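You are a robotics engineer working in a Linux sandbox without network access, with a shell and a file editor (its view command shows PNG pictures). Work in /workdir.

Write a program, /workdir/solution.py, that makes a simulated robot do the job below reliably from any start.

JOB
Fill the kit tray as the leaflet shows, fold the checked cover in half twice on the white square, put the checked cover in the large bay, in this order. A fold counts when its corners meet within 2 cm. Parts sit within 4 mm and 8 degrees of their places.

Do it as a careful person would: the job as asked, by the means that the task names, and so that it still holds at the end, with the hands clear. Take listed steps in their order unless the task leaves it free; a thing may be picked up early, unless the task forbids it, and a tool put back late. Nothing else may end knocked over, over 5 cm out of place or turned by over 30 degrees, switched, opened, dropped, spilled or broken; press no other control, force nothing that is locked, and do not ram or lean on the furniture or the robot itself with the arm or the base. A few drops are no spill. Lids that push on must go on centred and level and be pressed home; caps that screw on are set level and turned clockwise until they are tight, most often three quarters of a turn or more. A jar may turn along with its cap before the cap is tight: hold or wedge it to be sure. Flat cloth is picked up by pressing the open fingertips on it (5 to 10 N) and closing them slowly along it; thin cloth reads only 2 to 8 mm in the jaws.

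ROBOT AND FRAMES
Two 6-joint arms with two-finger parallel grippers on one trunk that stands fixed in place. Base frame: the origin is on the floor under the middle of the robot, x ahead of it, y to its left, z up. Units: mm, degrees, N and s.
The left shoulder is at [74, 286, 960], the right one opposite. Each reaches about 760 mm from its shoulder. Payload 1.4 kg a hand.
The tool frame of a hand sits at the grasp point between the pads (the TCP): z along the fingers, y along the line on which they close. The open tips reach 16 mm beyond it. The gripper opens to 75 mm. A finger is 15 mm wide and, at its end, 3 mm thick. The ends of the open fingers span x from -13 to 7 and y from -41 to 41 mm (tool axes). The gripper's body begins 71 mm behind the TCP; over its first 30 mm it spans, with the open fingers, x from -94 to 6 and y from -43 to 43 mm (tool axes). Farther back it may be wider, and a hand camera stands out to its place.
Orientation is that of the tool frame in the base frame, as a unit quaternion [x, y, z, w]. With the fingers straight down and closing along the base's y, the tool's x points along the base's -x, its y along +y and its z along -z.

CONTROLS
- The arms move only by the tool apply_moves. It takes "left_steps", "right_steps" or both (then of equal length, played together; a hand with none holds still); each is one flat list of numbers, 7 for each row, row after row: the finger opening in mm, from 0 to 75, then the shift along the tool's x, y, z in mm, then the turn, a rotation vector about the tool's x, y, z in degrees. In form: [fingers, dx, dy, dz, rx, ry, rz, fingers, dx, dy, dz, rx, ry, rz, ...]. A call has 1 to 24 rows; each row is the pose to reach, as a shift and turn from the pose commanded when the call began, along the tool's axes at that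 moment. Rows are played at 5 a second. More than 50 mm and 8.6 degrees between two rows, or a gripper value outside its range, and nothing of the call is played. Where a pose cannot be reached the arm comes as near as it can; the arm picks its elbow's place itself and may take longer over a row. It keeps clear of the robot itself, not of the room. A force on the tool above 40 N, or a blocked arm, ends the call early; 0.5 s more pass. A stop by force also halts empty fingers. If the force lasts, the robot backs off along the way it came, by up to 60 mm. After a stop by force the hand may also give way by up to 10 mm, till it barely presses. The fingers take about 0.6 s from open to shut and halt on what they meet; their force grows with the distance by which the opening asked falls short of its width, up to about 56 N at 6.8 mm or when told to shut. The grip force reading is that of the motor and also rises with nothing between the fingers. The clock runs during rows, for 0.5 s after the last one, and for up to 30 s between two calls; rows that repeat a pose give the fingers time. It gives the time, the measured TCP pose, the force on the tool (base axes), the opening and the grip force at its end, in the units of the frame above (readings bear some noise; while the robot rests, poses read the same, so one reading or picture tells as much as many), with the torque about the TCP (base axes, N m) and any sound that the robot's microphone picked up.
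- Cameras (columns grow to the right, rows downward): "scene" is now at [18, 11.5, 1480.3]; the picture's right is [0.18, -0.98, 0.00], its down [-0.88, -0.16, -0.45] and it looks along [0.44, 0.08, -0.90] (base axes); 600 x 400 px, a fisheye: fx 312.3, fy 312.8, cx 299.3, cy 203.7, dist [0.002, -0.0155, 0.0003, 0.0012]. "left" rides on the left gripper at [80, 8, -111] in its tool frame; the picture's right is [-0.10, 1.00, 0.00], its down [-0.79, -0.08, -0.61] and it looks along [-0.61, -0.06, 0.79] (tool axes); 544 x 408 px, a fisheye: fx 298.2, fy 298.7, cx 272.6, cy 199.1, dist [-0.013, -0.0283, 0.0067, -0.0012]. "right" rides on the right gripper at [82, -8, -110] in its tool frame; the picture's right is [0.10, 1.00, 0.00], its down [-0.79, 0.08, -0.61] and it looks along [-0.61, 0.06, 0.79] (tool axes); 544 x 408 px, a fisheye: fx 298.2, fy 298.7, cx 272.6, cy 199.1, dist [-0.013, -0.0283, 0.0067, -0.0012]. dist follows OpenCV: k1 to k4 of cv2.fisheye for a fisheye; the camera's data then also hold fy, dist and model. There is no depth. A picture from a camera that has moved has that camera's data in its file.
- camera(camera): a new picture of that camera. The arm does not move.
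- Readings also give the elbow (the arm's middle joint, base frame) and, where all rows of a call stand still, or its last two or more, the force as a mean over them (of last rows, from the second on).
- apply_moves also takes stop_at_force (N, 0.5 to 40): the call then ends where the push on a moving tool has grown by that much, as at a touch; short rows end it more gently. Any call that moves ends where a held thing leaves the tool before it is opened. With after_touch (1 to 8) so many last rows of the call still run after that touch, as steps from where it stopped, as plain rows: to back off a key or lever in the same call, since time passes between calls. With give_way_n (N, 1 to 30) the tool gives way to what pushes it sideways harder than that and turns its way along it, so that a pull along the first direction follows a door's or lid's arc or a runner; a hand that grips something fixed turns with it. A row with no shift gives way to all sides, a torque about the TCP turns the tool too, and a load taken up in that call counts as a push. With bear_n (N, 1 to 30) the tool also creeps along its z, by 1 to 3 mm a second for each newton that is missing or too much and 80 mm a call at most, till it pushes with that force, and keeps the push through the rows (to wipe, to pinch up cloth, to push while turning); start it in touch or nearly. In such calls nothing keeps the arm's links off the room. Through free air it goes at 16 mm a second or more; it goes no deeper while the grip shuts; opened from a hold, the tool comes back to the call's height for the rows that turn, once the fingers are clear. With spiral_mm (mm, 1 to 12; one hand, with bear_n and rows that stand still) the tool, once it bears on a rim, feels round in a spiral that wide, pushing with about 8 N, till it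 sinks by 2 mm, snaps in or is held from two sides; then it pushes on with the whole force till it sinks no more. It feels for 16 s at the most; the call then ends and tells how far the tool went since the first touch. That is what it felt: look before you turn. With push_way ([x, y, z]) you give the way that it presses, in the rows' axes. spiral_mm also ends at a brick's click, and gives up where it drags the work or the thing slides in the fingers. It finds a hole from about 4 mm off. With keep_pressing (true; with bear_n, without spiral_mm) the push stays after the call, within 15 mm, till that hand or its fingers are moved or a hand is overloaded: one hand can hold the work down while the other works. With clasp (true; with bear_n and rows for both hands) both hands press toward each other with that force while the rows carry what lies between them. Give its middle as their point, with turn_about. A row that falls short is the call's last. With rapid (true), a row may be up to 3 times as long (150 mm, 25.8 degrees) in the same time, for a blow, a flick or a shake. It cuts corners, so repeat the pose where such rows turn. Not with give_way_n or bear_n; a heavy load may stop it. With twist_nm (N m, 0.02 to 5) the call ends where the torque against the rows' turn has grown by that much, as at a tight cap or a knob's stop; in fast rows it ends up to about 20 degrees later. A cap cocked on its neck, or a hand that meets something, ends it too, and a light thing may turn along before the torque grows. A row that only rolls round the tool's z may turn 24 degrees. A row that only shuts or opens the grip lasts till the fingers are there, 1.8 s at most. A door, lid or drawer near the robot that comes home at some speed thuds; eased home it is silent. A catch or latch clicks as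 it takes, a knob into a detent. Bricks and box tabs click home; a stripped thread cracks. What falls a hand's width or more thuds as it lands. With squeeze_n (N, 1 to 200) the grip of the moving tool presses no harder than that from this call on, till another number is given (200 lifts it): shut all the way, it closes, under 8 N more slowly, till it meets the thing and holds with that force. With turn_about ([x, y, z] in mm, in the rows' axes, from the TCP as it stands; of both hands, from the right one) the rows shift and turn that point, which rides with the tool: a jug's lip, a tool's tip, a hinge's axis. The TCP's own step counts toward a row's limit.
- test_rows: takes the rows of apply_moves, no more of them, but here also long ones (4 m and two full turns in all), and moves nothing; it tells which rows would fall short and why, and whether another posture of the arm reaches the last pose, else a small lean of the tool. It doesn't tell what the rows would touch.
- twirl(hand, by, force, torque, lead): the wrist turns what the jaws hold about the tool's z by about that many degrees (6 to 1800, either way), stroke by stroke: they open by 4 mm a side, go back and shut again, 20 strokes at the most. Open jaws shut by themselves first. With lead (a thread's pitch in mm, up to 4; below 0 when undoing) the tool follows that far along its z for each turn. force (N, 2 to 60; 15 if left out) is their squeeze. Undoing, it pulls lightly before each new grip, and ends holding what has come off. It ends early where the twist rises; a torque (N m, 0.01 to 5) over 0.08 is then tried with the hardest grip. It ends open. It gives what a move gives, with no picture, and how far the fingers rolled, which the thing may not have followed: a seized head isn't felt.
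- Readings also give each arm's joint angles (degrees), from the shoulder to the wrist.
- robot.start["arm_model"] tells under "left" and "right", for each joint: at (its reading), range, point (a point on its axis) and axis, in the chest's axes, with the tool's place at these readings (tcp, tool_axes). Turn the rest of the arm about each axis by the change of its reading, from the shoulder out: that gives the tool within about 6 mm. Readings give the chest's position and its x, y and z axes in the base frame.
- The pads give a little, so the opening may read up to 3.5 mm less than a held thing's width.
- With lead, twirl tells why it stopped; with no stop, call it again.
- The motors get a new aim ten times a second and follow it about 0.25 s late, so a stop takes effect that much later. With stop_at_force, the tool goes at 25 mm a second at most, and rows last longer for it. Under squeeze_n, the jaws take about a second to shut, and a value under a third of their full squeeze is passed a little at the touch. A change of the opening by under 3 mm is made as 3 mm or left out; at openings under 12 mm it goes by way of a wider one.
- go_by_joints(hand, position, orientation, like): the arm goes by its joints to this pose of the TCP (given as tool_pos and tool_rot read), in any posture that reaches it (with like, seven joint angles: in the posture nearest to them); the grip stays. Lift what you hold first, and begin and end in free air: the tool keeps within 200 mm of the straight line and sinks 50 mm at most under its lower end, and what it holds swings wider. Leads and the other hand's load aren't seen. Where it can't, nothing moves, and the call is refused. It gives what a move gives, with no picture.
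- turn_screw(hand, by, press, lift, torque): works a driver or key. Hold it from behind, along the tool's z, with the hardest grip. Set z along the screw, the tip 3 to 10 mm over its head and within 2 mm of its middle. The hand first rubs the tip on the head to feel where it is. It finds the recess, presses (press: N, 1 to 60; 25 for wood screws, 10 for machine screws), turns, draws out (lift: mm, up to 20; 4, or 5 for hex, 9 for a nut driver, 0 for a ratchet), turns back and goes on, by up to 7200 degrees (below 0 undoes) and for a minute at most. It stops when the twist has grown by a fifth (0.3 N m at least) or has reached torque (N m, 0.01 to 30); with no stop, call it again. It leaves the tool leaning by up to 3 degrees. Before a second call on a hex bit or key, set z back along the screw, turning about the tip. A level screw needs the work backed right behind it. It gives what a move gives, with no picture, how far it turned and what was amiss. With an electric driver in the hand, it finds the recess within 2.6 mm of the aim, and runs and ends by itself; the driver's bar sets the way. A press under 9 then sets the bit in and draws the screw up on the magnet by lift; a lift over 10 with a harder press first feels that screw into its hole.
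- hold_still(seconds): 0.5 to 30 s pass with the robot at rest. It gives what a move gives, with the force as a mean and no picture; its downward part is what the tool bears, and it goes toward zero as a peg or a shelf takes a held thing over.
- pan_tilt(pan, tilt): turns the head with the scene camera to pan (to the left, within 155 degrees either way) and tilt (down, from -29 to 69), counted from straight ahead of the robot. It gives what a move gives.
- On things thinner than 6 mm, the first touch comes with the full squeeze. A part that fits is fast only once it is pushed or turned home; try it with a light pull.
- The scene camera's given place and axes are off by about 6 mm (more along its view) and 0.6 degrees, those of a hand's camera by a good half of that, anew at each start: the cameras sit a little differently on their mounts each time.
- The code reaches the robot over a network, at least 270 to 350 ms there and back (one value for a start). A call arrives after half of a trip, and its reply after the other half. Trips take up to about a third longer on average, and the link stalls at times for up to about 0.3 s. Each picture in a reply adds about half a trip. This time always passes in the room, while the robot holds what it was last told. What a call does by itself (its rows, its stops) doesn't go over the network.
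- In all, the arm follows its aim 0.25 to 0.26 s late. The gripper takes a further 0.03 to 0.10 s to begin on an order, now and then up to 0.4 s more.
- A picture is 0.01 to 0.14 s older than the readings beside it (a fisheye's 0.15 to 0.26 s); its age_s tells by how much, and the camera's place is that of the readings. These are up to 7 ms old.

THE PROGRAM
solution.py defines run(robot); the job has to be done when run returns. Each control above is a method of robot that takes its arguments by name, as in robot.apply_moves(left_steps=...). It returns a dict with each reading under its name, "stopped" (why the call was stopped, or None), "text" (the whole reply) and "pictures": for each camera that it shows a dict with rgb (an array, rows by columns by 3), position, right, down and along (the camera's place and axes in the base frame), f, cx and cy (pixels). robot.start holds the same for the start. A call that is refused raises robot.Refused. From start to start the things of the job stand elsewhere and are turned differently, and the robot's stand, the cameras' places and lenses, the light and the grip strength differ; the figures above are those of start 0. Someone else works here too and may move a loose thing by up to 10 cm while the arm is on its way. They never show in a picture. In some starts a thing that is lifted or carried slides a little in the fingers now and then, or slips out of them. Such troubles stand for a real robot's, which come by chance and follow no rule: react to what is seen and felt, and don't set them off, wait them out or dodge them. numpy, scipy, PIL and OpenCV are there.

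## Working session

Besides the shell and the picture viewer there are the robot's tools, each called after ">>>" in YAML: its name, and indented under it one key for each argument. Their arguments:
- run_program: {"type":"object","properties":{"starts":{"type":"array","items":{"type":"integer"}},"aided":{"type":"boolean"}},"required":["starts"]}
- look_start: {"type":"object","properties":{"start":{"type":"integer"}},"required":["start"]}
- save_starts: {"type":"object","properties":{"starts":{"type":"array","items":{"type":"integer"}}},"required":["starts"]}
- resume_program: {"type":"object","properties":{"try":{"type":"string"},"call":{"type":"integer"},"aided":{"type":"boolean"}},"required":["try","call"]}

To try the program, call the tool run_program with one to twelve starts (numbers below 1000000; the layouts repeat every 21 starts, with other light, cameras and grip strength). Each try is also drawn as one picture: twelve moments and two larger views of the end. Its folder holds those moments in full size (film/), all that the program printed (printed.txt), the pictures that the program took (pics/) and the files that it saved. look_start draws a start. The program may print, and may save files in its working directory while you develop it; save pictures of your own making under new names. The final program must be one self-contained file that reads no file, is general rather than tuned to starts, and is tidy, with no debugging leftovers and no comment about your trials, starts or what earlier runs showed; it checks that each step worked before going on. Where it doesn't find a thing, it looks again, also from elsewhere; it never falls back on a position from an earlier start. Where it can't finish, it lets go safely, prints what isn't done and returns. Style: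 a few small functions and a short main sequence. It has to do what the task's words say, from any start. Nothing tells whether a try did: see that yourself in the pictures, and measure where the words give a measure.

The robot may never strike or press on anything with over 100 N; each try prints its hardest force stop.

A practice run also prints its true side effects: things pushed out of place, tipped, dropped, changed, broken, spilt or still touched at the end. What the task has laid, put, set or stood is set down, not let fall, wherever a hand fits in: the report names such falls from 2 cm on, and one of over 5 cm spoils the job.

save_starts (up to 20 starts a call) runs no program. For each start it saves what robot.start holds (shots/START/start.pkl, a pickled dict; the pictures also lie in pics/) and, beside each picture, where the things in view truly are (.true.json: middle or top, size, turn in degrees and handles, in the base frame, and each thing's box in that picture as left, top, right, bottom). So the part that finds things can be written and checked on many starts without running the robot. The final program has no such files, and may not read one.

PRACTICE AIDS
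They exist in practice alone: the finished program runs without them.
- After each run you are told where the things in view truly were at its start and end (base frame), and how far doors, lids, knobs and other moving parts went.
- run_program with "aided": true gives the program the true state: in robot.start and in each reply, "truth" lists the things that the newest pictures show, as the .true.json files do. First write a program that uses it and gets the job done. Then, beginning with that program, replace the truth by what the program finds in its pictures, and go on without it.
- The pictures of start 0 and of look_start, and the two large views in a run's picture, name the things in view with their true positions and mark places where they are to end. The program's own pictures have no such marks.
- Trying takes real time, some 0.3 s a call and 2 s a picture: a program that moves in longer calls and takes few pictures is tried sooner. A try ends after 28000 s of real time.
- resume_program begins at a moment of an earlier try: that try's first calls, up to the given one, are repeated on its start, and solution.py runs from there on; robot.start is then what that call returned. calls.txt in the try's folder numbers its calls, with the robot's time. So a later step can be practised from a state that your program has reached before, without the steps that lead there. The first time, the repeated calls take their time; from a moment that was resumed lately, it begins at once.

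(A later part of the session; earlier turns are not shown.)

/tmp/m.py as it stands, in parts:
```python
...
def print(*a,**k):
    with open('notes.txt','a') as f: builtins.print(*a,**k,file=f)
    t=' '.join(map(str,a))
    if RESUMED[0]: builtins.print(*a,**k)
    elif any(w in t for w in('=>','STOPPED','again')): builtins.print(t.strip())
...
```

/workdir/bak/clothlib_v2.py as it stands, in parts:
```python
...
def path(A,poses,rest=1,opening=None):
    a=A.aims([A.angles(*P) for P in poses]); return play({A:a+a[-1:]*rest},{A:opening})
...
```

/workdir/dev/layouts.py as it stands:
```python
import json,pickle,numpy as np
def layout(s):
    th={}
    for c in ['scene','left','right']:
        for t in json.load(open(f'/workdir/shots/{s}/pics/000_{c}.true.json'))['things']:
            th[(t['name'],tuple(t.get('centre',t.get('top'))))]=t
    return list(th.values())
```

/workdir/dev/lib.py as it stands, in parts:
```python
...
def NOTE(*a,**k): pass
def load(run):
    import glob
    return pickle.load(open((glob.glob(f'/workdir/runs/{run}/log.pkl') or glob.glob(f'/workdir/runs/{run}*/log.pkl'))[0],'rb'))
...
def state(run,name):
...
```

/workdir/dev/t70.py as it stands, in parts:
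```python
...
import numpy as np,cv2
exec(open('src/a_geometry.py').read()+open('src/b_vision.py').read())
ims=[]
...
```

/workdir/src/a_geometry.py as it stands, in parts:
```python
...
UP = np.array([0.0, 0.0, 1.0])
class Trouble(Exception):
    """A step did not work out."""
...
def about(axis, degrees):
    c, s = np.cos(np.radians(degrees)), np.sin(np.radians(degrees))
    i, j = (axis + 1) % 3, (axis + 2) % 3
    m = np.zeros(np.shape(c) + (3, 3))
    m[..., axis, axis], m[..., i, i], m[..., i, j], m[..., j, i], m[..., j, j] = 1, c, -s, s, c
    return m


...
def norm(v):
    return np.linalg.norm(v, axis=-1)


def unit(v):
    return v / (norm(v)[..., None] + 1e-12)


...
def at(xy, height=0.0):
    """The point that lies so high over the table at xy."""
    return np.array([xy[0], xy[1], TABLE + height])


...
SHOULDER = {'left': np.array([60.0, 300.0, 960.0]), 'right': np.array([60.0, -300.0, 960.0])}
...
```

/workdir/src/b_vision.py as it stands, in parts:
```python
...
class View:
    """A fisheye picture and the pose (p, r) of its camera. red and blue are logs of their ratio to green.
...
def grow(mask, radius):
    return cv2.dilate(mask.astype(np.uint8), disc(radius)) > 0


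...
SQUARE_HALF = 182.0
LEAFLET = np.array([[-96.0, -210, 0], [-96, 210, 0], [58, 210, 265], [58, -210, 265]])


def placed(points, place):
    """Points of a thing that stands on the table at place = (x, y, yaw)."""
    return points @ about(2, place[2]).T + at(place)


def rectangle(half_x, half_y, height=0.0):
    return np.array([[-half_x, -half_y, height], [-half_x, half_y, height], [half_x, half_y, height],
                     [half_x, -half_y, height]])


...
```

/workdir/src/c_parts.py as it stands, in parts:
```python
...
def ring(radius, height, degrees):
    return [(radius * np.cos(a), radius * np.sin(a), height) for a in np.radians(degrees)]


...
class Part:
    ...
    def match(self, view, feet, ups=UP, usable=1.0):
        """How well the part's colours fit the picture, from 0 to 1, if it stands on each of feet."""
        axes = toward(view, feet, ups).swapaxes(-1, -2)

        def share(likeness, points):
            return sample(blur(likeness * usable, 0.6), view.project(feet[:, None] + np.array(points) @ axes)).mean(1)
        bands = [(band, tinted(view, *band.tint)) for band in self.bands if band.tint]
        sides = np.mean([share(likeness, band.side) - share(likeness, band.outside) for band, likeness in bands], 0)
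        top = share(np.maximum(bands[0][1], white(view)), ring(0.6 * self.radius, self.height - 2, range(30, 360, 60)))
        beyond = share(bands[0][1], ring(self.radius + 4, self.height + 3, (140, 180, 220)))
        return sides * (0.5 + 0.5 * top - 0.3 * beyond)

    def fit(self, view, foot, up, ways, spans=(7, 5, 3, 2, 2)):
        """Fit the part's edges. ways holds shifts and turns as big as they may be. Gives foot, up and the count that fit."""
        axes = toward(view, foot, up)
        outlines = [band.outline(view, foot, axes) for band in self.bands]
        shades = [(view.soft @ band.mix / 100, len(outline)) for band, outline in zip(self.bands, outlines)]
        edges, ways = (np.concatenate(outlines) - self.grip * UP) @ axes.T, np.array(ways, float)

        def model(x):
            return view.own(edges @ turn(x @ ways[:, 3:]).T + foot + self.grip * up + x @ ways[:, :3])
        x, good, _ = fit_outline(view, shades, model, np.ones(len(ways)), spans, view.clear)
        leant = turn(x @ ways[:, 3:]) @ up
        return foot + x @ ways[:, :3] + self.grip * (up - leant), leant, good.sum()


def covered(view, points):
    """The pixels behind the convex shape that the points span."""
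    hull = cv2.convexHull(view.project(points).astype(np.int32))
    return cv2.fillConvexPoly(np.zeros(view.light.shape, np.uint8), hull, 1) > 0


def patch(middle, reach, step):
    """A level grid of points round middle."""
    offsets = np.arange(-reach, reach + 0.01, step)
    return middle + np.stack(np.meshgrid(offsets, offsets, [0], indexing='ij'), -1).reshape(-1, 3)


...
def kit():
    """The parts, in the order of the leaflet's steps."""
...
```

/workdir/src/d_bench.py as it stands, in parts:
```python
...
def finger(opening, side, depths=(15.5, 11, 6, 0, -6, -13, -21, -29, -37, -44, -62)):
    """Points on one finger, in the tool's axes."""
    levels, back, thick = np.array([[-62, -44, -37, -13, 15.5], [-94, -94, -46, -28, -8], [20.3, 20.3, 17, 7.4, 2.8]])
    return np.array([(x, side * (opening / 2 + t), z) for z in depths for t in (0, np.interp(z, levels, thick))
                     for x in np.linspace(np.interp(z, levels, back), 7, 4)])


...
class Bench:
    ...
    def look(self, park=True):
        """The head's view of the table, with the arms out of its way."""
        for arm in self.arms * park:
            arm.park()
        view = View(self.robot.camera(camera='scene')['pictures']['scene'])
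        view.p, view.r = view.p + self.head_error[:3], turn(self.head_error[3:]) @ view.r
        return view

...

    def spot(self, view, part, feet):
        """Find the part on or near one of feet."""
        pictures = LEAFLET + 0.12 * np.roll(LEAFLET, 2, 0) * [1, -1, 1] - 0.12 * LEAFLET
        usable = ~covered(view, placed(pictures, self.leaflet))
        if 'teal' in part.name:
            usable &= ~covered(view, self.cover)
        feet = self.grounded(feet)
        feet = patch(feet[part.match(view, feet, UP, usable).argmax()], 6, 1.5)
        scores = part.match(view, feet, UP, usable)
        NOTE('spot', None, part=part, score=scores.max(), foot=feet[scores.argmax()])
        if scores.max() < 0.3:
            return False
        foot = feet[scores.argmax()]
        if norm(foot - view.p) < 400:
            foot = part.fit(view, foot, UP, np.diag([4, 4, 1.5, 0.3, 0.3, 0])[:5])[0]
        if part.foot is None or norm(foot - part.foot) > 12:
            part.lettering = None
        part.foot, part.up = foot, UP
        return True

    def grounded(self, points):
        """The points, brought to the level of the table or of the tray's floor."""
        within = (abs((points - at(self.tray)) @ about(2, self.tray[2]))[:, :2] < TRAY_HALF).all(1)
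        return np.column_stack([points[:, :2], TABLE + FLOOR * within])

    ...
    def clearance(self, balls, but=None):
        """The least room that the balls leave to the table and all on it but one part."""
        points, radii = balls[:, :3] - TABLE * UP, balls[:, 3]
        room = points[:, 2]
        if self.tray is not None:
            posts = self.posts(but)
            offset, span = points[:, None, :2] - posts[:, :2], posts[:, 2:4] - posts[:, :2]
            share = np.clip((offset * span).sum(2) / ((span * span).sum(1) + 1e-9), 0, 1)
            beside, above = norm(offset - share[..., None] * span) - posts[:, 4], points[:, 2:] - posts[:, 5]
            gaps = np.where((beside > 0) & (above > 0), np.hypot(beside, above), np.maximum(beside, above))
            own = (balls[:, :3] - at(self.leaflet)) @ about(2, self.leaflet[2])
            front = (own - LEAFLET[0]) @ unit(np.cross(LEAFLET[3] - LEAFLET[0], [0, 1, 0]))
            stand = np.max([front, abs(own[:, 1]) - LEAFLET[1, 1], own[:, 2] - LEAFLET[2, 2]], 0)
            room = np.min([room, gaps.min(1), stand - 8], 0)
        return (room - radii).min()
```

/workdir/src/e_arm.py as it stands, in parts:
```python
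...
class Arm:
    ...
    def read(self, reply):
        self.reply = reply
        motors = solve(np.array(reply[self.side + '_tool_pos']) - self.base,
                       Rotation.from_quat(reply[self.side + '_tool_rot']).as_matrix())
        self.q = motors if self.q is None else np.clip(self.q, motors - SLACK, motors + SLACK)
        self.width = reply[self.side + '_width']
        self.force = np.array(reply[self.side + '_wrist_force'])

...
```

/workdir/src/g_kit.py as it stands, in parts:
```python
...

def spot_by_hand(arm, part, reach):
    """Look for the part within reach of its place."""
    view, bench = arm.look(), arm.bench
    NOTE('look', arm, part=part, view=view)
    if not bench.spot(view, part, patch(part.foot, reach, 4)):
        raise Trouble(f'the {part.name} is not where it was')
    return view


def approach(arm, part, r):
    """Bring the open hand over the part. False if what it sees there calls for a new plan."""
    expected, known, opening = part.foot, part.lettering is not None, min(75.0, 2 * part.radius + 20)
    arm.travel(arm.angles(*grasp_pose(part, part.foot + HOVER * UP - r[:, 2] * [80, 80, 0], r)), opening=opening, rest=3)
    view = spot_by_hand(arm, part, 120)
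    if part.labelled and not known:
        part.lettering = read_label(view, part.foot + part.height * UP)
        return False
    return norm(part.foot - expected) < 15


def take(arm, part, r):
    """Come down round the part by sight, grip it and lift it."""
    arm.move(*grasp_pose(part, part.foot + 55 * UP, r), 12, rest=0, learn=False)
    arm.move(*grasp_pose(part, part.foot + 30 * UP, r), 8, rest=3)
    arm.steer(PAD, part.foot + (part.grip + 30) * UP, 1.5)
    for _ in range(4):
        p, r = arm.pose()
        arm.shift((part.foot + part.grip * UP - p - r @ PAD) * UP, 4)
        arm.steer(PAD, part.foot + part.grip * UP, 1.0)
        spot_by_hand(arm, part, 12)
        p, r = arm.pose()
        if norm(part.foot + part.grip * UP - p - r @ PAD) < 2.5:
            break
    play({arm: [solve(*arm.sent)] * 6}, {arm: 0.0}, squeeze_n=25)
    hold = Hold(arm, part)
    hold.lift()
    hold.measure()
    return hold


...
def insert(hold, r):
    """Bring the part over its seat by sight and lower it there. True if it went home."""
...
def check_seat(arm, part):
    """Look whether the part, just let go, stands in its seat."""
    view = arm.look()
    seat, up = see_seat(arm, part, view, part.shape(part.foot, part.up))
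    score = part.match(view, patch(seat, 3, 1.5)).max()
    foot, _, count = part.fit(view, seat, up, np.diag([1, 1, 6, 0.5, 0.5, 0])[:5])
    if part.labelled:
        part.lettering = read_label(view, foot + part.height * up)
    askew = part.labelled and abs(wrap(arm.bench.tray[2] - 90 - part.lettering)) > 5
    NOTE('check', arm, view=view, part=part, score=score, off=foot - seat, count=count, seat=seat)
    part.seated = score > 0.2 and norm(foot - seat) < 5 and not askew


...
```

```bash
cd /workdir; cat dev/lib.py dev/s1.py dev/s3.py dev/looks.py; cat exp/kitlib.py exp/full.py; cat exp/clothlib.py
```

```text
import glob,pickle,sys,time,json
for _f in sorted(glob.glob('/workdir/src/[a-y]_*.py')): exec(compile(open(_f).read(),_f,'exec'))
np.set_printoptions(precision=2,suppress=True,linewidth=200)
def NOTE(*a,**k): pass
def load(run):
    import glob
    return pickle.load(open((glob.glob(f'/workdir/runs/{run}/log.pkl') or glob.glob(f'/workdir/runs/{run}*/log.pkl'))[0],'rb'))
def draw(view,pts,col=(0,255,0),im=None,k=2):
    if im is None: im=cv2.resize(view.rgb.astype(np.uint8)[...,::-1],None,fx=k,fy=k,interpolation=cv2.INTER_CUBIC)
    for u in np.reshape(pts,(-1,2)): cv2.circle(im,tuple(int(round(c)) for c in ((u+.5)*k-.5)*4),3,col,-1,cv2.LINE_AA,2)
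    return im
def sheet(ims,cols,fn='/workdir/m.png',flip=False):
    ims=[np.ascontiguousarray(i[::-1,::-1]) if flip else i for i in ims]
    while len(ims)%cols: ims.append(np.zeros_like(ims[0]))
    cv2.imwrite(fn,np.vstack([np.hstack(ims[i:i+cols]) for i in range(0,len(ims),cols)]))
def picture(run,name):
    d=json.load(open(f'/workdir/runs/{run}/pics/{name}.json')); d['rgb']=cv2.imread(f'/workdir/runs/{run}/pics/{name}.png')[...,::-1].copy(); return d
class FakeRobot:
    def __init__(s): s.start=pickle.load(open('/workdir/shots/0/start.pkl','rb'))
class FakePart:
    def __init__(s,xy,r,h): s.a=(*xy,*xy,r,h)
    def post(s): return s.a
def fake(s,filled=True):
    from layouts import layout
    Ly=layout(s); rb=FakeRobot(); b=Bench(rb)
    b.square=np.array([*[t for t in Ly if t['name']=='white square'][0]['top'][:2],0.]); b.tray=b.square+[-60,-365,0]
    lf=[t for t in Ly if t['name']=='leaflet']; b.leaflet=np.array([*lf[0]['centre'][:2],lf[0]['yaw']+90]) if lf else b.square+[330,-90,0]
    if filled: 
        for p in b.parts: p.foot=b.seat(p)
    arms=[Arm(rb,x,b) for x in('left','right')]
    for A in arms: A.errors=A.errors*0
    return b,arms,np.array([t for t in Ly if t['name']=='checked cover'][0]['own_corners']),Ly
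def state(run,name):
    S=pickle.load(open(f'/workdir/runs/{run}/state_{name}.pkl','rb')); rb=FakeRobot()
    b=Bench(rb); b.__dict__.update(S['bench']); b.parts=kit()
    for p,v in zip(b.parts,S['parts']): p.foot,p.up,p.lettering=v
    for p,v in zip(b.parts,S['seated']): p.seated=v
    for d in S['arms']:
        A=Arm.__new__(Arm); A.__dict__.update(d); A.robot,A.bench=rb,b; b.arms.append(A)
    return b
import sys; sys.path.insert(0,'dev')
from lib import *
def view_of(l):
    v=View(l['pic']); return v
for s,name in((4,'pinc'),(5,'pinc'),(6,'pinc'),(10,'tin'),(0,'tube'),(10,'pinc'),(1,'pinc'),(1,'tin')):
    Ls=[l for l in load(f'150_start{s}/') if l.get('what')=='look' and name in l['name']]
    part=[p for p in kit() if name in p.name][0]; o=[]
    for l in Ls[:4]:
        v=view_of(l); feet=patch(l['foot'],15,1.5); sc=part.match(v,feet); f=feet[sc.argmax()][None]
        axes=toward(v,f,UP).swapaxes(-1,-2)
        def share(lk,pts): return sample(blur(lk,.6),v.project(f[:,None]+np.array(pts)@axes)).mean()
        bands=[(b,tinted(v,*b.tint)) for b in part.bands if b.tint]
        ft,_,n=part.fit(v,f[0],UP,np.diag([4,4,1.5,.3,.3,0])[:5])
        o.append('%.2f n%d '%(sc.max(),n)+' '.join('%.1f-%.1f'%(share(k,b.side),share(k,b.outside)) for b,k in bands)+' top %.1f bey %.1f'%(share(np.maximum(bands[0][1],white(v)),ring(.6*part.radius,part.height-2,range(30,360,60))),share(bands[0][1],ring(part.radius+4,part.height+3,(140,180,220))))+' wb %.2f %.2f'%(np.median(v.red[table_red(v)]),np.median(v.blue[table_red(v)])))
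    print(s,name,' | '.join(o))
import sys; sys.path.insert(0,'dev')
from lib import *
Ls=[l for l in load('150_start11') if 'trayfit' in l and 'tube' in l['name']]
l=Ls[0]; v=View(l['pic']); part=kit()[2]; tray=l['tray']; us=unhidden(v)&~covered(v,part.shape(l['foot'],l['up']))
p0,r0=v.own(at(tray)),v.r.T@about(2,tray[2])
def rep(tag,f): print(tag,'%.2f'%f[2],f[3],(v.p+v.r@(f[0]+f[1]@part.seat)-placed(part.seat,tray)).round(1),turn_of(v.r@f[1]@about(2,-tray[2])).round(1)); return f
f=rep('now',fit_tray(v,p0,r0,(8,6,4,3,2,2),us,5.,.7)); im=draw(v,v.pixels(TRAY_EDGES[:,0]@f[1].T+f[0]),k=1); im=draw(v,v.pixels(TRAY_RIDGES@r0.T+p0),(0,0,255),im,k=1)
rep('loose',fit_tray(v,p0,r0,(12,10,8,6,4,3,2,2),us,8.,2))
t=time.time(); f=rep('search',search_tray(v,p0,r0,us)); print(time.time()-t)
sheet([im,draw(v,v.pixels(TRAY_EDGES[:,0]@f[1].T+f[0]),k=1)],2,flip=True)
b=state('150_start11','ready'); print(b.arms[1].errors,b.tray)
"last hand looks of runs: dev/looks.py run:name:count ..."
import sys; sys.path.insert(0,'dev')
from lib import *
ims=[]
for a in sys.argv[2:]:
    run,name,idx=a.split(':'); Ls=[l for l in load(run) if l.get('what') in('look','held','check') and name in l['name']]
    for i in eval('['+idx+']'):
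        l=Ls[i]; v=View(l['pic']); part=[p for p in kit() if name in p.name][0]
        im=draw(v,v.project(part.shape(l['foot'],l.get('up',UP))),k=1)[::-1,::-1][28:,52:492]; im=np.ascontiguousarray(cv2.resize(im,(330,285),interpolation=cv2.INTER_AREA))
        cv2.putText(im,'%s %s %d/%d'%(run[-7:],l['what'],i,len(Ls)),(3,14),0,.5,(0,255,255),1); ims.append(im)
sheet(ims,int(sys.argv[1]))
P.squeeze=25.; P.direct=12
def pic(view): return dict(rgb=view.rgb.astype(np.uint8),position=view.p,right=view.r[:,0],down=view.r[:,1],along=view.r[:,2],f=view.focal[0],fy=view.focal[1],cx=view.centre[0],cy=view.centre[1],dist=view.dist)
_cloth_note=NOTE
def F1(a): return ' '.join('%.1f'%x for x in a)
def NOTE(tag,A,**kw):
    if tag=='spot':
        if kw['score']<.4: print(' spot',kw['part'].name,'%.2f'%kw['score'],end='')
    elif tag=='plan':
        pl=kw['plan']; print('\n'+kw['part'].name,'cost %.1f'%kw['cost'],*((pl[0].side[0],I([np.degrees(np.arccos(-pl[1][2,2])),heading(pl[1][:,1])-90,heading(pl[2][:,1])-90])) if pl else ()),end='')
    elif tag=='look': LOG.append(dict(what=tag,side=A.side,pic=pic(kw['view']),name=kw['part'].name,foot=kw['part'].foot,pose=A.pose()))
    elif tag=='held':
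        h=kw['hold']; LOG.append(dict(what=tag,side=A.side,pic=pic(kw['view']),name=h.part.name,foot=h.where()[0],up=h.where()[1],pose=A.pose(),width=A.width,tray=A.bench.tray,score=kw['score'],kept=kw['kept'],slid=kw['slid'],own=(h.foot,h.up),n=A.robot.n,truth=A.robot.truth))
        if kw['slid'][2]>1.15*kw['kept']+12: print(' SLIP',F1(kw['slid'][0]-h.foot),'%d>%d'%(kw['kept'],kw['slid'][2]),end='')
    elif tag=='tray': LOG[-1]['trayfit']=kw
    elif tag=='off': LOG[-1]['off']=kw; print(' |',F1(kw['off']),end='')
    elif tag=='released':
        r=handshot(A,tag); LOG[-1]['name']=kw['part'].name; c=[t for t in r['truth'] if t['name'].split()[-1]==kw['part'].name.split()[-1] and 'centre' in t]; c=min(c,key=lambda t:norm(t['centre']-kw['part'].foot)) if c else {}; print(' home',kw['home'],c.get('foot_top_z',[0])[0],c.get('tilt'),end='')
    else: _cloth_note(tag,A,**kw)
_kit_note=NOTE
QUIET=[1]
def NOTE(tag,A,**kw):
    _full_note(tag,A,**kw)
    if tag==P.stop: raise Stop()
class Stop(Exception): pass
def _full_note(tag,A,**kw):
    if tag=='part': save_state(A.robot,A,kw['part'].name.split()[0],T=TT[0]) if kw['part'].name in('pincushion',) else 0; return
    if tag=='stage':
        name={3:'ready',2:'filled',1:'folded',0:'end'}[kw['left']]
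        if name in('ready','end'):
            A.look(); r=shot(A.robot,'scene',what=name); b=tlist(r,'large bay')
            if b and name=='ready': TT[0]=np.array([*(np.array(b[0]['top'][:2])+[0,65]),0]); SHIFT[0]=(A.tray-TT[0])*[1,1,0]
            c=tlist(r,'checked cover')
            if b and c and name=='end': print('\n=>',stack(np.array(c[0]['own_corners']),c[0]),'in bay',I(np.array(c[0]['corners'])-b[0]['top']))
        if name!='end': print(); save_state(A.robot,A,name,T=TT[0])
    elif tag=='cover':
        c=kw['cover']; k,t=truth(A.robot,'cover')
        print('\ncover',c.folds(),I(c.sides),'%.2f'%c.filled,I((c.middle-at(A.square))[:2]),*([I((k[[0,1]]-k[[3,2]])[:,:2])] if c.folds()==1 else [stack(k,t)] if c.folds()==2 else []),end=' ')
        if c.folds()==1: save_state(A.robot,A,'strip',T=TT[0])
        if c.folds()==1 and P.stop=='strip': raise Stop()
    elif tag=='check':
        p=kw['part']; LOG.append(dict(what=tag,side=A.side,pic=pic(kw['view']),name=p.name,foot=kw['seat'],up=UP,pose=A.pose()))
        c=[t for t in A.robot.truth or [] if t['name'].split()[-1]==p.name.split()[-1] and 'centre' in t]; c=min(c,key=lambda t:norm(t['centre']-p.foot)) if c else {}; print('',I(c.get('foot_top_z',[0])[0]),end='')
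        print(' chk %.2f'%kw['score'],I(kw['off']),kw['count'],*([I(wrap(A.bench.tray[2]-90-p.lettering))] if p.labelled else []),end='')
    elif tag=='offset': print('offset',I(np.array(kw['d'])[:,:2]),end=' ')
    elif tag=='cost': print('cost %.1f'%kw['cost'],end=' ')
    elif tag=='dragged': handshot(A,tag)
    elif tag=='bare': v=kw['view']; x=sample(v.red,v.project(kw['spots'])); print('bare %.2f %.2f'%((x<-.12).mean(),np.median(x)),end=' ')
    elif tag in('lifted1','run1'):
        if P.watch:
            k,t=truth(A.robot,tag); handshot(A,tag); tips=np.array([B.pose()[0]+15.5*B.pose()[1][:,2] for B in A.bench.arms])
            print('\n',tag,[B.width for B in A.bench.arms],I(tips-TABLE*UP),I(k[[0,3,1,2]]-tips[[0,0,1,1]]*[1,1,0]-TABLE*UP),end=' ')
    elif tag=='hover1': pass
    elif tag in('pressed1','shut1'):
        for B in A.bench.arms: r=handshot(B,tag); LOG[-1]['kw']=kw
        c=tlist(r,'checked cover'); k=np.array(c[0]['own_corners'])+SHIFT[0] if c else np.zeros((4,3))
        tips=[B.pose()[0]+15.5*B.pose()[1][:,2] for B in A.bench.arms]
        print(tag,[B.width for B in A.bench.arms],'off',I([(norm(k[a]-t)-norm(k[b]-t))/2 for (a,b),t in zip(((0,3),(1,2)),tips)]),*(['level',F1([np.degrees(B.pose()[1][2,1]) for B in A.bench.arms]),'tilt',I([np.degrees(np.arccos(-B.pose()[1][2,2])) for B in A.bench.arms]),'yaw',I([heading(B.pose()[1][:,1])-90 for B in A.bench.arms])] if tag=='pressed1' else []),end=' ')
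    elif tag=='off': LOG[-1]['off']=kw; print(' |',*I(kw['off']),end='')
    elif tag=='released': print(' home',int(kw['home']),end='')
    elif QUIET[0] and tag in('mid3','in'): pass
    elif QUIET[0] and tag in('tent2','pulled','over','pinch3','peek3','in3','on3','held3','hang3','laid3'):
        r=handshot(A,tag); LOG[-1]['kw']=kw
        c=tlist(r,'checked cover'); k=np.array(c[0]['own_corners']) if c else None
        if tag=='pinch3': print('\npinch off %.1f w'%kw['aside'],A.width,stack(k) if c else '',end=' ')
        if tag=='pulled': print('span %.0f'%kw['span'],'corner err',I((kw['corner']-k[[1,2]]-SHIFT[0])[:,:2]) if c else '',end=' ')
        if tag=='over' and c: print('over k-tip',I((k+SHIFT[0]-A.pose()[0]-15.5*A.pose()[1][:,2])[[0,3,2]]),end=' '); return
        if tag=='peek3': print('w',kw['w'],end=' ')
        if tag in('peek3','held3','hang3','laid3','over') and c: print(tag,stack(k),end=' ')
        if tag in('in3','on3'): print('gap %.0f'%LOG[-1]['apart'],end=' ')
    elif QUIET[0] and tag in('shut2','shut3'): r=handshot(A,tag); LOG[-1]['kw']=kw; print(tag,A.width,end=' ')
    else: _kit_note(tag,A,**kw)
TT=[np.zeros(3)]
import builtins
def print(*a,**k):
    with open('notes.txt','a') as f: builtins.print(*a,**k,file=f)
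    t=' '.join(map(str,a))
    if RESUMED[0]: builtins.print(*a,**k)
    elif any(w in t for w in('=>','STOPPED','again')): builtins.print(t.strip())
RESUMED=[0]
STAGES=dict(ready=1,pincushion=1,button=1,filled=2,strip=2,folded=3)
def run(robot):
  try:
    robot=Spy(robot); steps=[set_up,fill_tray,fold_cover,stow_cover]; first=0
    if robot.start['t']>1:
        RESUMED[0]=1
        run_,name,last,a=eval(open('/tmp/resume').read())[variant()]; a and apply(a)
        bench,X=load_state(robot,run_,name); TT[0]=X['T']; first=STAGES[name]
    else: bench=Bench(robot); last=4
    BENCH[0]=bench
    try:
        for k in range(first,last):
            if k==1 and __import__('os').path.exists('/tmp/nokit'): continue
            steps[k](bench); NOTE('stage',bench,left=3-k)
    except Stop: return
    except Trouble as e: print('\nSTOPPED',e)
    for A in bench.arms: A.park()
    print('calls',robot.n)
  finally: save()
SHIFT=[0]; BENCH=[0]
class P:
    scrape=-1.5; open2=66.; amount2=24.; shift2=5
    aside=0; skew=0; swing=0; short=0; land=14; mid=18; tent_force=14.; inset=76.; outward=0; beyond=0; top=48; inset3=70.; depth3=20.; in3=42.; tilt3=15; gap3=44.; rise3=18; open3=66.; amount3=24.; shift3=11; held=0; first3=12
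    lay=staticmethod(lambda n:[(85,n+75,0),(68,n+12,0),(38,n-18,0),(5,n-50,0),(-25,n-82,5),(75-n+4,20,20),(75-n,14,30)])
    shift2=0; outward=8; arc=[(0, 0, 0, 50), (0.06, 2, 0, 37), (0.2, 21, 2, 6), (0.45, 25, 5, -50), (0.8, 27, 10, -50), (.95, 7, 6, -50), (1, 0, 0, -50)]
    inside=26; outside=12; drop=3.5; lift=60; at=20; behind=16; along=42; pull=8; low=40; gap3=64.; yaw=-10; twist=12; watch=0; inset1=19; open1=48.; force1=10.; force3=7; shove=2; span=5; short=15; stop=''; left3=10; rise3=21; inset3=62; depth3=22
def truth(robot,tag):
    r=shot(robot,'scene',what=tag); c=tlist(r,'checked cover')
    if not c: return np.zeros((4,3)),None
    return np.array(c[0]['own_corners'])+SHIFT[0],c[0]
def handshot(A,tag):
    return shot(A.robot,A.side,what=tag,qs=[B.q for B in A.bench.arms],force=A.force,apart=gap_between(*[B.balls(B.q,round(B.width)) for B in A.bench.arms]),campose=A.camera_pose(),pose=A.pose(),width=A.width)
def variant():
    import os
    n=int(open('/tmp/variant').read()) if os.path.exists('/tmp/variant') else 0
    open('/tmp/variant','w').write(str(n+1)); return n
def I(a): return np.round(a).astype(int).tolist()
def stack(k,c=None):
    "x,y of the corners relative to the far right one of the flat cover: top static, inner moved, outer moved"
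    d=(k[[1,0,3]]-k[2])[:,:2]
    return '%s max %.0f'%(I(d),norm(k[:,None]-k).max())+(' top %d open %.2f'%(c['top_z']-740,c['lies_open']) if c else '')
def NOTE(tag,A,**kw):
    r=handshot(A,tag); c=tlist(r,'checked cover'); p,R=A.pose(); tip=p+15.5*R[:,2]
    LOG[-1]['kw']=kw
    k=np.array(c[0]['own_corners'])+SHIFT[0] if c else None
    if tag in('g3','tent3') and c: print(' ',tag,stack(k),end='')
    if tag in('shut2','pulled','over','hang3','laid3') and c: print(' ',tag,A.width,'corners-tip',I((k-tip)[[0,3] if tag in('shut2','pulled') else [0,3,1,2]]),end='')
    if tag in('peek3','in3','on3','held3','shut3'): print(' ',tag,kw.get('w',A.width),stack(k) if c else '',I(k[2]-tip) if c and tag=='shut3' else '')
    if tag=='pinched' and c: print('corner err',I(kw['corner']-k[0]),'swing %.0f cost %.1f'%(kw['swing'],kw['cost']),A.width,end='')
    if tag=='fetched' and c: print(' fetched',A.width,stack(k),I(k[0]-tip))
    if tag=='in': print(' in',I(p-kw['aim'][0]),'lvl %.1f'%kw['level'],end='')
    if 'tilt' in kw: print(' tilt',kw['tilt'],end='')
    if tag=='pulled' and c: print(' goal-k',I((kw['goal']-k[[1,2]])[:,:2]))
def apply(v):
    print(v)
    for k,x in v.items(): setattr(P,k,staticmethod(x) if callable(x) else x)
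```

```bash
cd /workdir; mkdir -p bak; cp -r src bak/src_0240; python3 - <<'E'
import re
p='src/c_parts.py'; s=open(p).read()
s=s.replace("ring(0.6 * self.radius, self.height - 2, range(30, 360, 60))","ring(0.5 * self.radius, self.height - 5, range(30, 360, 60))")
open(p,'w').write(s)
p='src/d_bench.py'; s=open(p).read()
a=s.index("    def spot(self"); b=s.index("    def grounded")
s=s[:a]+'''    def behind_leaflet(self, eye, points):
        """Which of the points the leaflet hides from eye."""
        eye, points = ((x - at(self.leaflet)) @ about(2, self.leaflet[2]) for x in (eye, points))
        near, far = ((x - LEAFLET[0]) @ LEAFLET_FRONT for x in (eye, points))
        crossings = eye + (points - eye) * (near / (near - far))[:, None]
        return (near * far < 0) & (abs(crossings[:, 1]) < LEAFLET[1, 1]) & (crossings[:, 2] < LEAFLET[2, 2])

    def spot(self, view, part, feet):
        """Find the part on or near one of feet."""
        usable = ~covered(view, self.cover) if 'teal' in part.name else 1.0
        feet = self.grounded(feet)
        scores = part.match(view, feet, UP, usable) * ~self.behind_leaflet(view.p, feet + part.height / 2 * UP)
        feet = patch(feet[scores.argmax()], 6, 1.5)
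        scores = part.match(view, feet, UP, usable)
        NOTE('spot', None, part=part, score=scores.max(), foot=feet[scores.argmax()])
        if scores.max() < 0.3:
            return False
        foot = feet[scores.argmax()]
        if norm(foot - view.p) < 400:
            foot = part.fit(view, foot, UP, np.diag([4, 4, 3, 0.3, 0.3, 0])[:5])[0]
        if part.foot is None or norm(foot - part.foot) > 12:
            part.lettering = None
        part.foot, part.up = foot, UP
        return True

'''+s[b:]
s=s.replace("front = (own - LEAFLET[0]) @ unit(np.cross(LEAFLET[3] - LEAFLET[0], [0, 1, 0]))","front = (own - LEAFLET[0]) @ LEAFLET_FRONT")
open(p,'w').write(s)
p='src/b_vision.py'; s=open(p).read()
s=s.replace("[58, -210, 265]])\n","[58, -210, 265]])\nLEAFLET_FRONT = unit(np.cross(LEAFLET[3] - LEAFLET[0], [0, 1, 0]))\n")
open(p,'w').write(s)
E
cat > dev/s4.py <<'E'
import sys; sys.path.insert(0,'dev')
from lib import *
from multiprocessing import Pool
def one(s):
    out=[]
    try: b=state(f'150_start{s}','ready')
    except Exception: return ''
    b.cover=placed(rectangle(158,158),b.square)
    last=None
    for l in load(f'150_start{s}/'):
        if l.get('what')!='look': continue
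        part=[p for p in kit() if p.name==l['name']][0]; v=View(l['pic']); p,r=l['pose']
        for side in (1,-1): v.clear&=~grow(covered(v,p+finger(min(75,2*part.radius+20)+1.5,side,(15.5,-13,-37))@r.T),2)
        far=(p-l['foot'])[2]>part.grip+30
        if far:
            part.foot=l['foot']; ok=b.spot(v,part,patch(l['foot'],120,4)); sc=part.match(v,patch(part.foot,3,1.5)).max()
            if sc<.5 or norm(part.foot-l['foot'])>12: out.append('%s FAR %s %.2f %s'%(part.name[:4],ok,sc,(part.foot-l['foot']).round()))
        else:
            g=np.arange(-12,13,3); feet=l['foot']+np.array(list(product(g,g,g))); sc=part.match(v,feet); k=(sc-norm(feet-l['foot'])/100).argmax()
            fits=[part.fit(v,f,UP,np.diag([4,4,4,.3,.3,0])[:5]) for f in (feet[k],l['foot'])]
            f=max(fits,key=lambda f:f[2])
            if sc[k]<.5 or f[2]<45 or norm(f[0]-l['foot'])>6 : out.append('%s near %.2f n%d,%d %s'%(part.name[:4],sc[k],fits[0][2],fits[1][2],(f[0]-l['foot']).round()))
    return f'{s}: '+' | '.join(out)
for x in Pool(4).map(one,[0,1,2,4,5,6,8,9,10,11,18,20]): print(x)
E
nproc; time python3 dev/s4.py
```

```text
2
0: need FAR False 0.19 [0. 0. 0.] | need FAR False 0.20 [0. 0. 0.] | need FAR False 0.20 [0. 0. 0.] | need FAR False 0.20 [0. 0. 0.]
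1: 
2: pinc near 0.75 n96,95 [ 3.  4. -4.]
4: pinc FAR True 0.49 [ 0. -3. -2.] | pinc FAR True 0.47 [-0. -3. -2.] | pinc FAR True 0.48 [ 0. -3. -2.] | pinc FAR True 0.45 [-0. -3. -2.] | pinc near 0.64 n86,71 [ 4.  8. -1.]
5: pinc FAR True 0.39 [-13.  -3.  -0.] | pinc FAR True 0.47 [16.  8. -3.] | pinc near 0.54 n104,27 [18.  3. -7.] | pinc FAR True 0.48 [-6. -3. -3.] | pinc FAR True 0.41 [5. 6. 0.] | pinc near 0.70 n77,27 [17.  2. -7.] | pinc FAR True 0.47 [-6. -2. -3.] | pinc FAR True 0.50 [16.  9. -3.] | pinc near 0.67 n91,27 [18.  2. -7.] | pinc FAR True 0.47 [-11.  -3.  -1.] | pinc FAR True 0.43 [14.  8.  0.] | pinc near 0.62 n105,29 [14.  5. -7.]
6: pinc FAR True 0.46 [-12.   1.   2.] | pinc near 0.94 n99,103 [ 6.  0. -3.] | pinc near 0.91 n88,96 [ 5.  2. -3.] | pinc near 0.95 n92,93 [ 5.  1. -3.]
8: brai FAR True 0.70 [23.  2. -0.]
9: butt near 0.91 n64,36 [ 9. -8. -1.]
10: butt near 0.57 n51,56 [ 5.  2. -3.] | butt near 0.56 n39,57 [ 5.  2. -3.] | butt near 0.61 n45,69 [ 8.  3. -3.] | butt near 0.55 n28,2 [ 2. -4. -4.]
11: need FAR True 0.42 [ 7. -6. -1.] | need near 0.33 n5,5 [-3.  4.  3.] | need near 0.33 n4,4 [-0.  0.  0.] | need near 0.33 n4,4 [1. 1. 1.] | need near 0.00 n10,10 [0. 0. 1.] | need near 0.00 n0,0 [0. 0. 0.] | need near 0.00 n9,9 [-0.  1.  1.] | need near 0.00 n10,10 [2. 0. 2.]
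18: 
20: 
real	0m26.321s
user	0m47.916s
sys	0m1.256s
```

```bash
cd /workdir; python3 - <<'E'
p='src/c_parts.py'; s=open(p).read()
s=s.replace('''        return foot + x @ ways[:, :3] + self.grip * (up - leant), leant, good.sum()
''','''        return foot + x @ ways[:, :3] + self.grip * (up - leant), leant, good.sum()

    def fit_standing(self, view, feet):
        """The foot, near the line of sight to one of feet, on which the most edges fit, and their count."""
        starts = [foot + depth * unit(foot + self.grip * UP - view.p) for foot in feet for depth in (0, -9, 9, -18, 18)]
        fits = [self.fit(view, start, UP, np.diag([4, 4, 4, 0.3, 0.3, 0])[:5]) for start in starts]
        return max(fits, key=lambda fit: fit[2] - norm(fit[0] - feet[0]))[::2]
''')
open(p,'w').write(s)
p='src/d_bench.py'; s=open(p).read()
s=s.replace("foot = part.fit(view, foot, UP, np.diag([4, 4, 3, 0.3, 0.3, 0])[:5])[0]","foot = part.fit_standing(view, [foot])[0]")
open(p,'w').write(s)
p='src/g_kit.py'; s=open(p).read()
a=s.index("def spot_by_hand"); b=s.index("def approach")
s=s[:a]+'''def spot_closely(arm, part):
    """Look just where the part stands between the open fingers."""
    view, offsets = arm.look(), np.array(list(product(range(-16, 17, 4), repeat=3)))
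    NOTE('look', arm, part=part, view=view)
    scores = part.match(view, part.foot + offsets) - norm(offsets) / 150
    foot, count = part.fit_standing(view, [part.foot + offsets[scores.argmax()], part.foot])
    NOTE('close', None, score=scores.max(), count=count, off=foot - part.foot)
    if scores.max() < 0.2 or count < 25:
        raise Trouble(f'the {part.name} is not where it was')
    part.foot = foot


'''+s[b:]
s=s.replace('''    view = spot_by_hand(arm, part, 120)
''','''    view = arm.look()
    NOTE('look', arm, part=part, view=view)
    if not arm.bench.spot(view, part, patch(part.foot, 120, 4)):
        raise Trouble(f'the {part.name} is not where it was')
''').replace("        spot_by_hand(arm, part, 12)\n","        spot_closely(arm, part)\n")
s=s.replace("return norm(part.foot - expected) < 15","return norm(part.foot - expected) < 25")
open(p,'w').write(s)
p='dev/s4.py'; s=open(p).read()
a=s.index("            g=np.arange"); b=s.index("    return f'{s}")
s=s[:a]+'''            o=np.array(list(product(range(-16,17,4),repeat=3))); sc=part.match(v,l['foot']+o)-norm(o)/150
            f=part.fit_standing(v,[l['foot']+o[sc.argmax()],l['foot']])
            if sc.max()<.4 or f[1]<45 or norm(f[0]-l['foot'])>6 : out.append('%s near %.2f n%d %s %s'%(part.name[:4],sc.max(),f[1],(f[0]-l['foot']).round(),f[0].round()))
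'''+s[b:]
s=s.replace("'%s FAR %s %.2f %s'%(part.name[:4],ok,sc,(part.foot-l['foot']).round())","'%s FAR %s %.2f %s %s'%(part.name[:4],ok,sc,(part.foot-l['foot']).round(),part.foot.round())")
open(p,'w').write(s)
E
time python3 dev/s4.py; python3 - <<'E'
import sys; sys.path.insert(0,'/workdir/dev')
from layouts import layout
for s in (4,5,6,9,10):
    print(s,[(t['name'][:6],t['centre']) for t in layout(s) if t['name'] in('pincushion','button tin')])
E
```

```text
0: need FAR False 0.19 [0. 0. 0.] [ 397. -140.  745.] | need FAR False 0.20 [0. 0. 0.] [ 397. -140.  745.] | need FAR False 0.20 [0. 0. 0.] [ 397. -140.  745.] | need FAR False 0.20 [0. 0. 0.] [ 397. -140.  745.]
1: pinc FAR True 0.90 [  9.  -3. -12.] [ 587. -236.  728.]
2: pinc near 0.68 n98 [ 3.  4. -4.] [ 588. -138.  735.]
4: pinc near 0.55 n89 [ 6.  8. -2.] [680. -29. 736.] | pinc FAR True 0.48 [ 3. -1. -3.] [677. -35. 737.] | pinc FAR True 0.50 [ 3. -1. -3.] [677. -35. 737.] | pinc near 0.59 n94 [ 6.  9. -2.] [680. -28. 737.] | pinc FAR True 0.48 [ 2. -1. -3.] [677. -35. 737.] | pinc near 0.56 n88 [ 3.  7. -1.] [678. -29. 737.]
5: pinc FAR True 0.71 [  7.  -2. -10.] [ 773. -237.  730.] | pinc FAR True 0.71 [29.  9. -9.] [ 776. -233.  732.] | pinc near 0.52 n112 [20.  2. -7.] [ 776. -232.  733.] | pinc FAR True 0.71 [ 8. -2. -9.] [ 773. -237.  731.] | pinc FAR True 0.69 [23.  6. -8.] [ 774. -233.  733.] | pinc near 0.71 n103 [23.  2. -8.] [ 780. -232.  732.] | pinc FAR True 0.70 [ 8. -2. -9.] [ 773. -237.  731.] | pinc FAR True 0.72 [ 30.  10. -10.] [ 776. -232.  731.] | pinc near 0.64 n95 [19.  2. -8.] [ 774. -232.  733.] | pinc FAR True 0.70 [ 7. -2. -9.] [ 773. -237.  731.] | pinc FAR True 0.66 [29.  9. -7.] [ 773. -233.  733.] | pinc FAR True 0.71 [13.  2. -6.] [ 773. -232.  733.] | pinc near 0.66 n105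 [17.  5. -7.] [ 771. -232.  734.]
6: pinc near 0.84 n103 [ 6.  0. -3.] [ 701. -377.  737.] | pinc FAR True 0.71 [ 9. -6. -9.] [ 711. -381.  731.] | pinc near 0.82 n96 [ 6.  2. -3.] [ 701. -377.  737.] | pinc near 0.87 n91 [ 9. -1. -2.] [ 709. -377.  735.] | pinc FAR True 0.71 [ 9. -5. -9.] [ 711. -380.  731.] | pinc FAR True 0.70 [10. -5. -9.] [ 712. -380.  731.] | pinc near 0.81 n92 [ 9.  1. -3.] [ 703. -376.  737.] | pinc near 0.85 n99 [ 9. -1. -2.] [ 708. -377.  735.]
8: brai FAR True 0.70 [23.  2. -0.] [ 451. -340.  740.]
9: butt near 0.82 n62 [ 5. -4.  0.] [641.  39. 738.] | butt near 0.85 n66 [ 9. -8. -1.] [639.  40. 738.]
10: butt near 0.53 n66 [ 8.  3. -3.] [ 732. -152.  735.] | butt near 0.49 n67 [ 8.  4. -3.] [ 733. -151.  736.] | butt near 0.55 n79 [10.  4. -3.] [ 735. -151.  735.] | butt near 0.55 n58 [11.  5. -5.] [ 735. -150.  734.]
11: need FAR True 0.42 [ 7. -6. -1.] [230. -23. 744.] | need near 0.31 n21 [  8.   6. -16.] [237. -17. 729.] | need near 0.33 n4 [-0.  0.  0.] [227. -18. 745.] | need near 0.33 n4 [1. 1. 1.] [228. -17. 746.] | need near 0.00 n10 [0. 0. 1.] [224. -16. 746.] | need FAR True 0.72 [  8.   6. -10.] [233. -12. 735.] | need near 0.00 n0 [0. 0. 0.] [224. -16. 745.] | need FAR True 0.81 [ 14.   8. -17.] [239. -11. 728.] | need near 0.00 n9 [-0.  1.  1.] [225. -15. 745.] | need FAR True 0.73 [  8.   6. -10.] [233. -13. 735.] | need near 0.00 n10 [2. 0. 2.] [227. -16. 747.]
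18: 
20: 
4 [('button', [634.0, -149.0, 760.0]), ('pincus', [674.0, -22.0, 763.0])]
5 [('button', [588.0, -77.0, 760.0]), ('pincus', [765.0, -247.0, 763.0])]
6 [('button', [521.0, -84.0, 760.0]), ('pincus', [697.0, -375.0, 763.0])]
9 [('button', [634.0, 46.0, 760.0]), ('pincus', [612.0, -322.0, 763.0])]
10 [('button', [729.0, -153.0, 760.0]), ('pincus', [511.0, -82.0, 763.0])]
real	0m47.501s
user	1m29.199s
sys	0m1.051s
```

```bash
cd /workdir; cat > dev/s5.py <<'E'
import sys; sys.path.insert(0,'dev')
from lib import *
from multiprocessing import Pool
def one(s):
    out=[]
    for l in load(f'150_start{s}/'):
        if l.get('what')!='look': continue
        part=[p for p in kit() if p.name==l['name']][0]; v=View(l['pic']); p,r=l['pose']
        for side in (1,-1): v.clear&=~grow(covered(v,p+finger(min(75,2*part.radius+20)+1.5,side,(15.5,-13,-37))@r.T),2)
        far=(p-l['foot'])[2]>part.grip+30
        feet=patch(l['foot'],15,1.5); f0=feet[part.match(v,feet).argmax()]
        f,n=part.fit_standing(v,[f0])
        out.append((part.name,far,s,round(norm((f-SHOULDER[l['side']])[:2])),round(f[2]-740,1),n,round(norm(f-v.p))))
    return out
R=sum(Pool(2).map(one,[0,1,2,4,5,6,8,9,10,11,18,20]),[])
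for p in kit():
    for far in (True,False):
        seen={}
        for x in R:
            if x[0]==p.name and x[1]==far: seen.setdefault(x[2],x)
        print(p.name[:4],'far' if far else 'near',[(x[3],x[4]) for x in sorted(seen.values(),key=lambda x:x[3])], 'n',np.median([x[5] for x in seen.values()]),'d',np.median([x[6] for x in seen.values()]))
E
python3 dev/s5.py | sed 's/np.float64//g; s/[()]//g'
```

```text
pink far [362, 1.2, 391, 0.5, 483, -0.7, 504, -1.1, 517, -2.5, 517, -0.8, 541, -1.1, 551, -1.4, 568, -2.4, 611, -1.8, 625, -1.8, 672, -3.0] n 159.0 d 235.0
pink near [363, 2.1, 391, 0.7, 483, 0.3, 505, -0.9, 516, -1.7, 517, -0.7, 541, -0.8, 550, -1.6, 567, -1.3, 612, -1.1, 626, -1.1, 672, -3.0] n 150.5 d 170.5
teal far [455, 0.6, 458, -0.1, 477, 0.9, 480, 1.2, 500, -0.3, 507, -1.1, 511, 0.4, 524, 1.5, 524, -0.6, 577, -0.2, 592, -1.0, 647, -2.6] n 159.5 d 232.0
teal near [455, 0.4, 459, -0.2, 478, 0.2, 480, 0.6, 500, 0.9, 507, -0.4, 511, -0.0, 523, -1.6, 526, 0.6, 577, -0.7, 592, -0.5, 646, -2.7] n 144.0 d 170.5
need far [462, -0.7, 467, -1.1, 481, 0.4, 486, -0.5, 486, -0.3, 498, -0.5, 515, -0.2, 529, -0.2, 537, -1.0, 571, -1.5, 577, -1.3, 609, -2.0] n 110.0 d 232.5
need near [462, -0.5, 466, -0.8, 482, -0.1, 486, -1.0, 486, -0.9, 497, -1.0, 516, -0.2, 530, -0.3, 538, -2.7, 571, -2.4, 577, -1.2, 609, -1.3] n 109.5 d 170.5
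brai far [368, -0.6, 369, -0.0, 388, 0.0, 400, -0.0, 463, 1.8, 465, -0.7, 540, -0.6, 591, -2.2, 597, -1.8, 605, -3.2] n 143.0 d 221.0
brai near [367, 0.6, 369, 0.1, 388, -0.1, 400, 0.6, 464, 1.2, 465, -0.0, 541, -0.4, 590, -1.9, 599, -3.0, 603, -2.8] n 141.5 d 159.5
pinc far [457, -0.8, 510, -9.6, 531, -12.4, 539, -8.3, 554, -7.7, 560, -8.7, 657, -9.3, 672, -2.9, 715, -9.7] n 107.0 d 232.0
pinc near [457, -1.4, 506, -2.8, 524, -0.7, 534, -2.3, 552, -4.5, 556, -2.5, 644, -2.8, 677, -3.6, 695, 0.7] n 106.0 d 158.0
butt far [469, -0.7, 508, -0.8, 538, -1.6, 588, -0.3, 630, -2.1, 687, -4.0] n 79.0 d 223.5
butt near [469, -0.5, 522, -0.6, 539, -0.6, 591, -0.4, 634, -2.6, 686, -4.6] n 76.5 d 161.5
```

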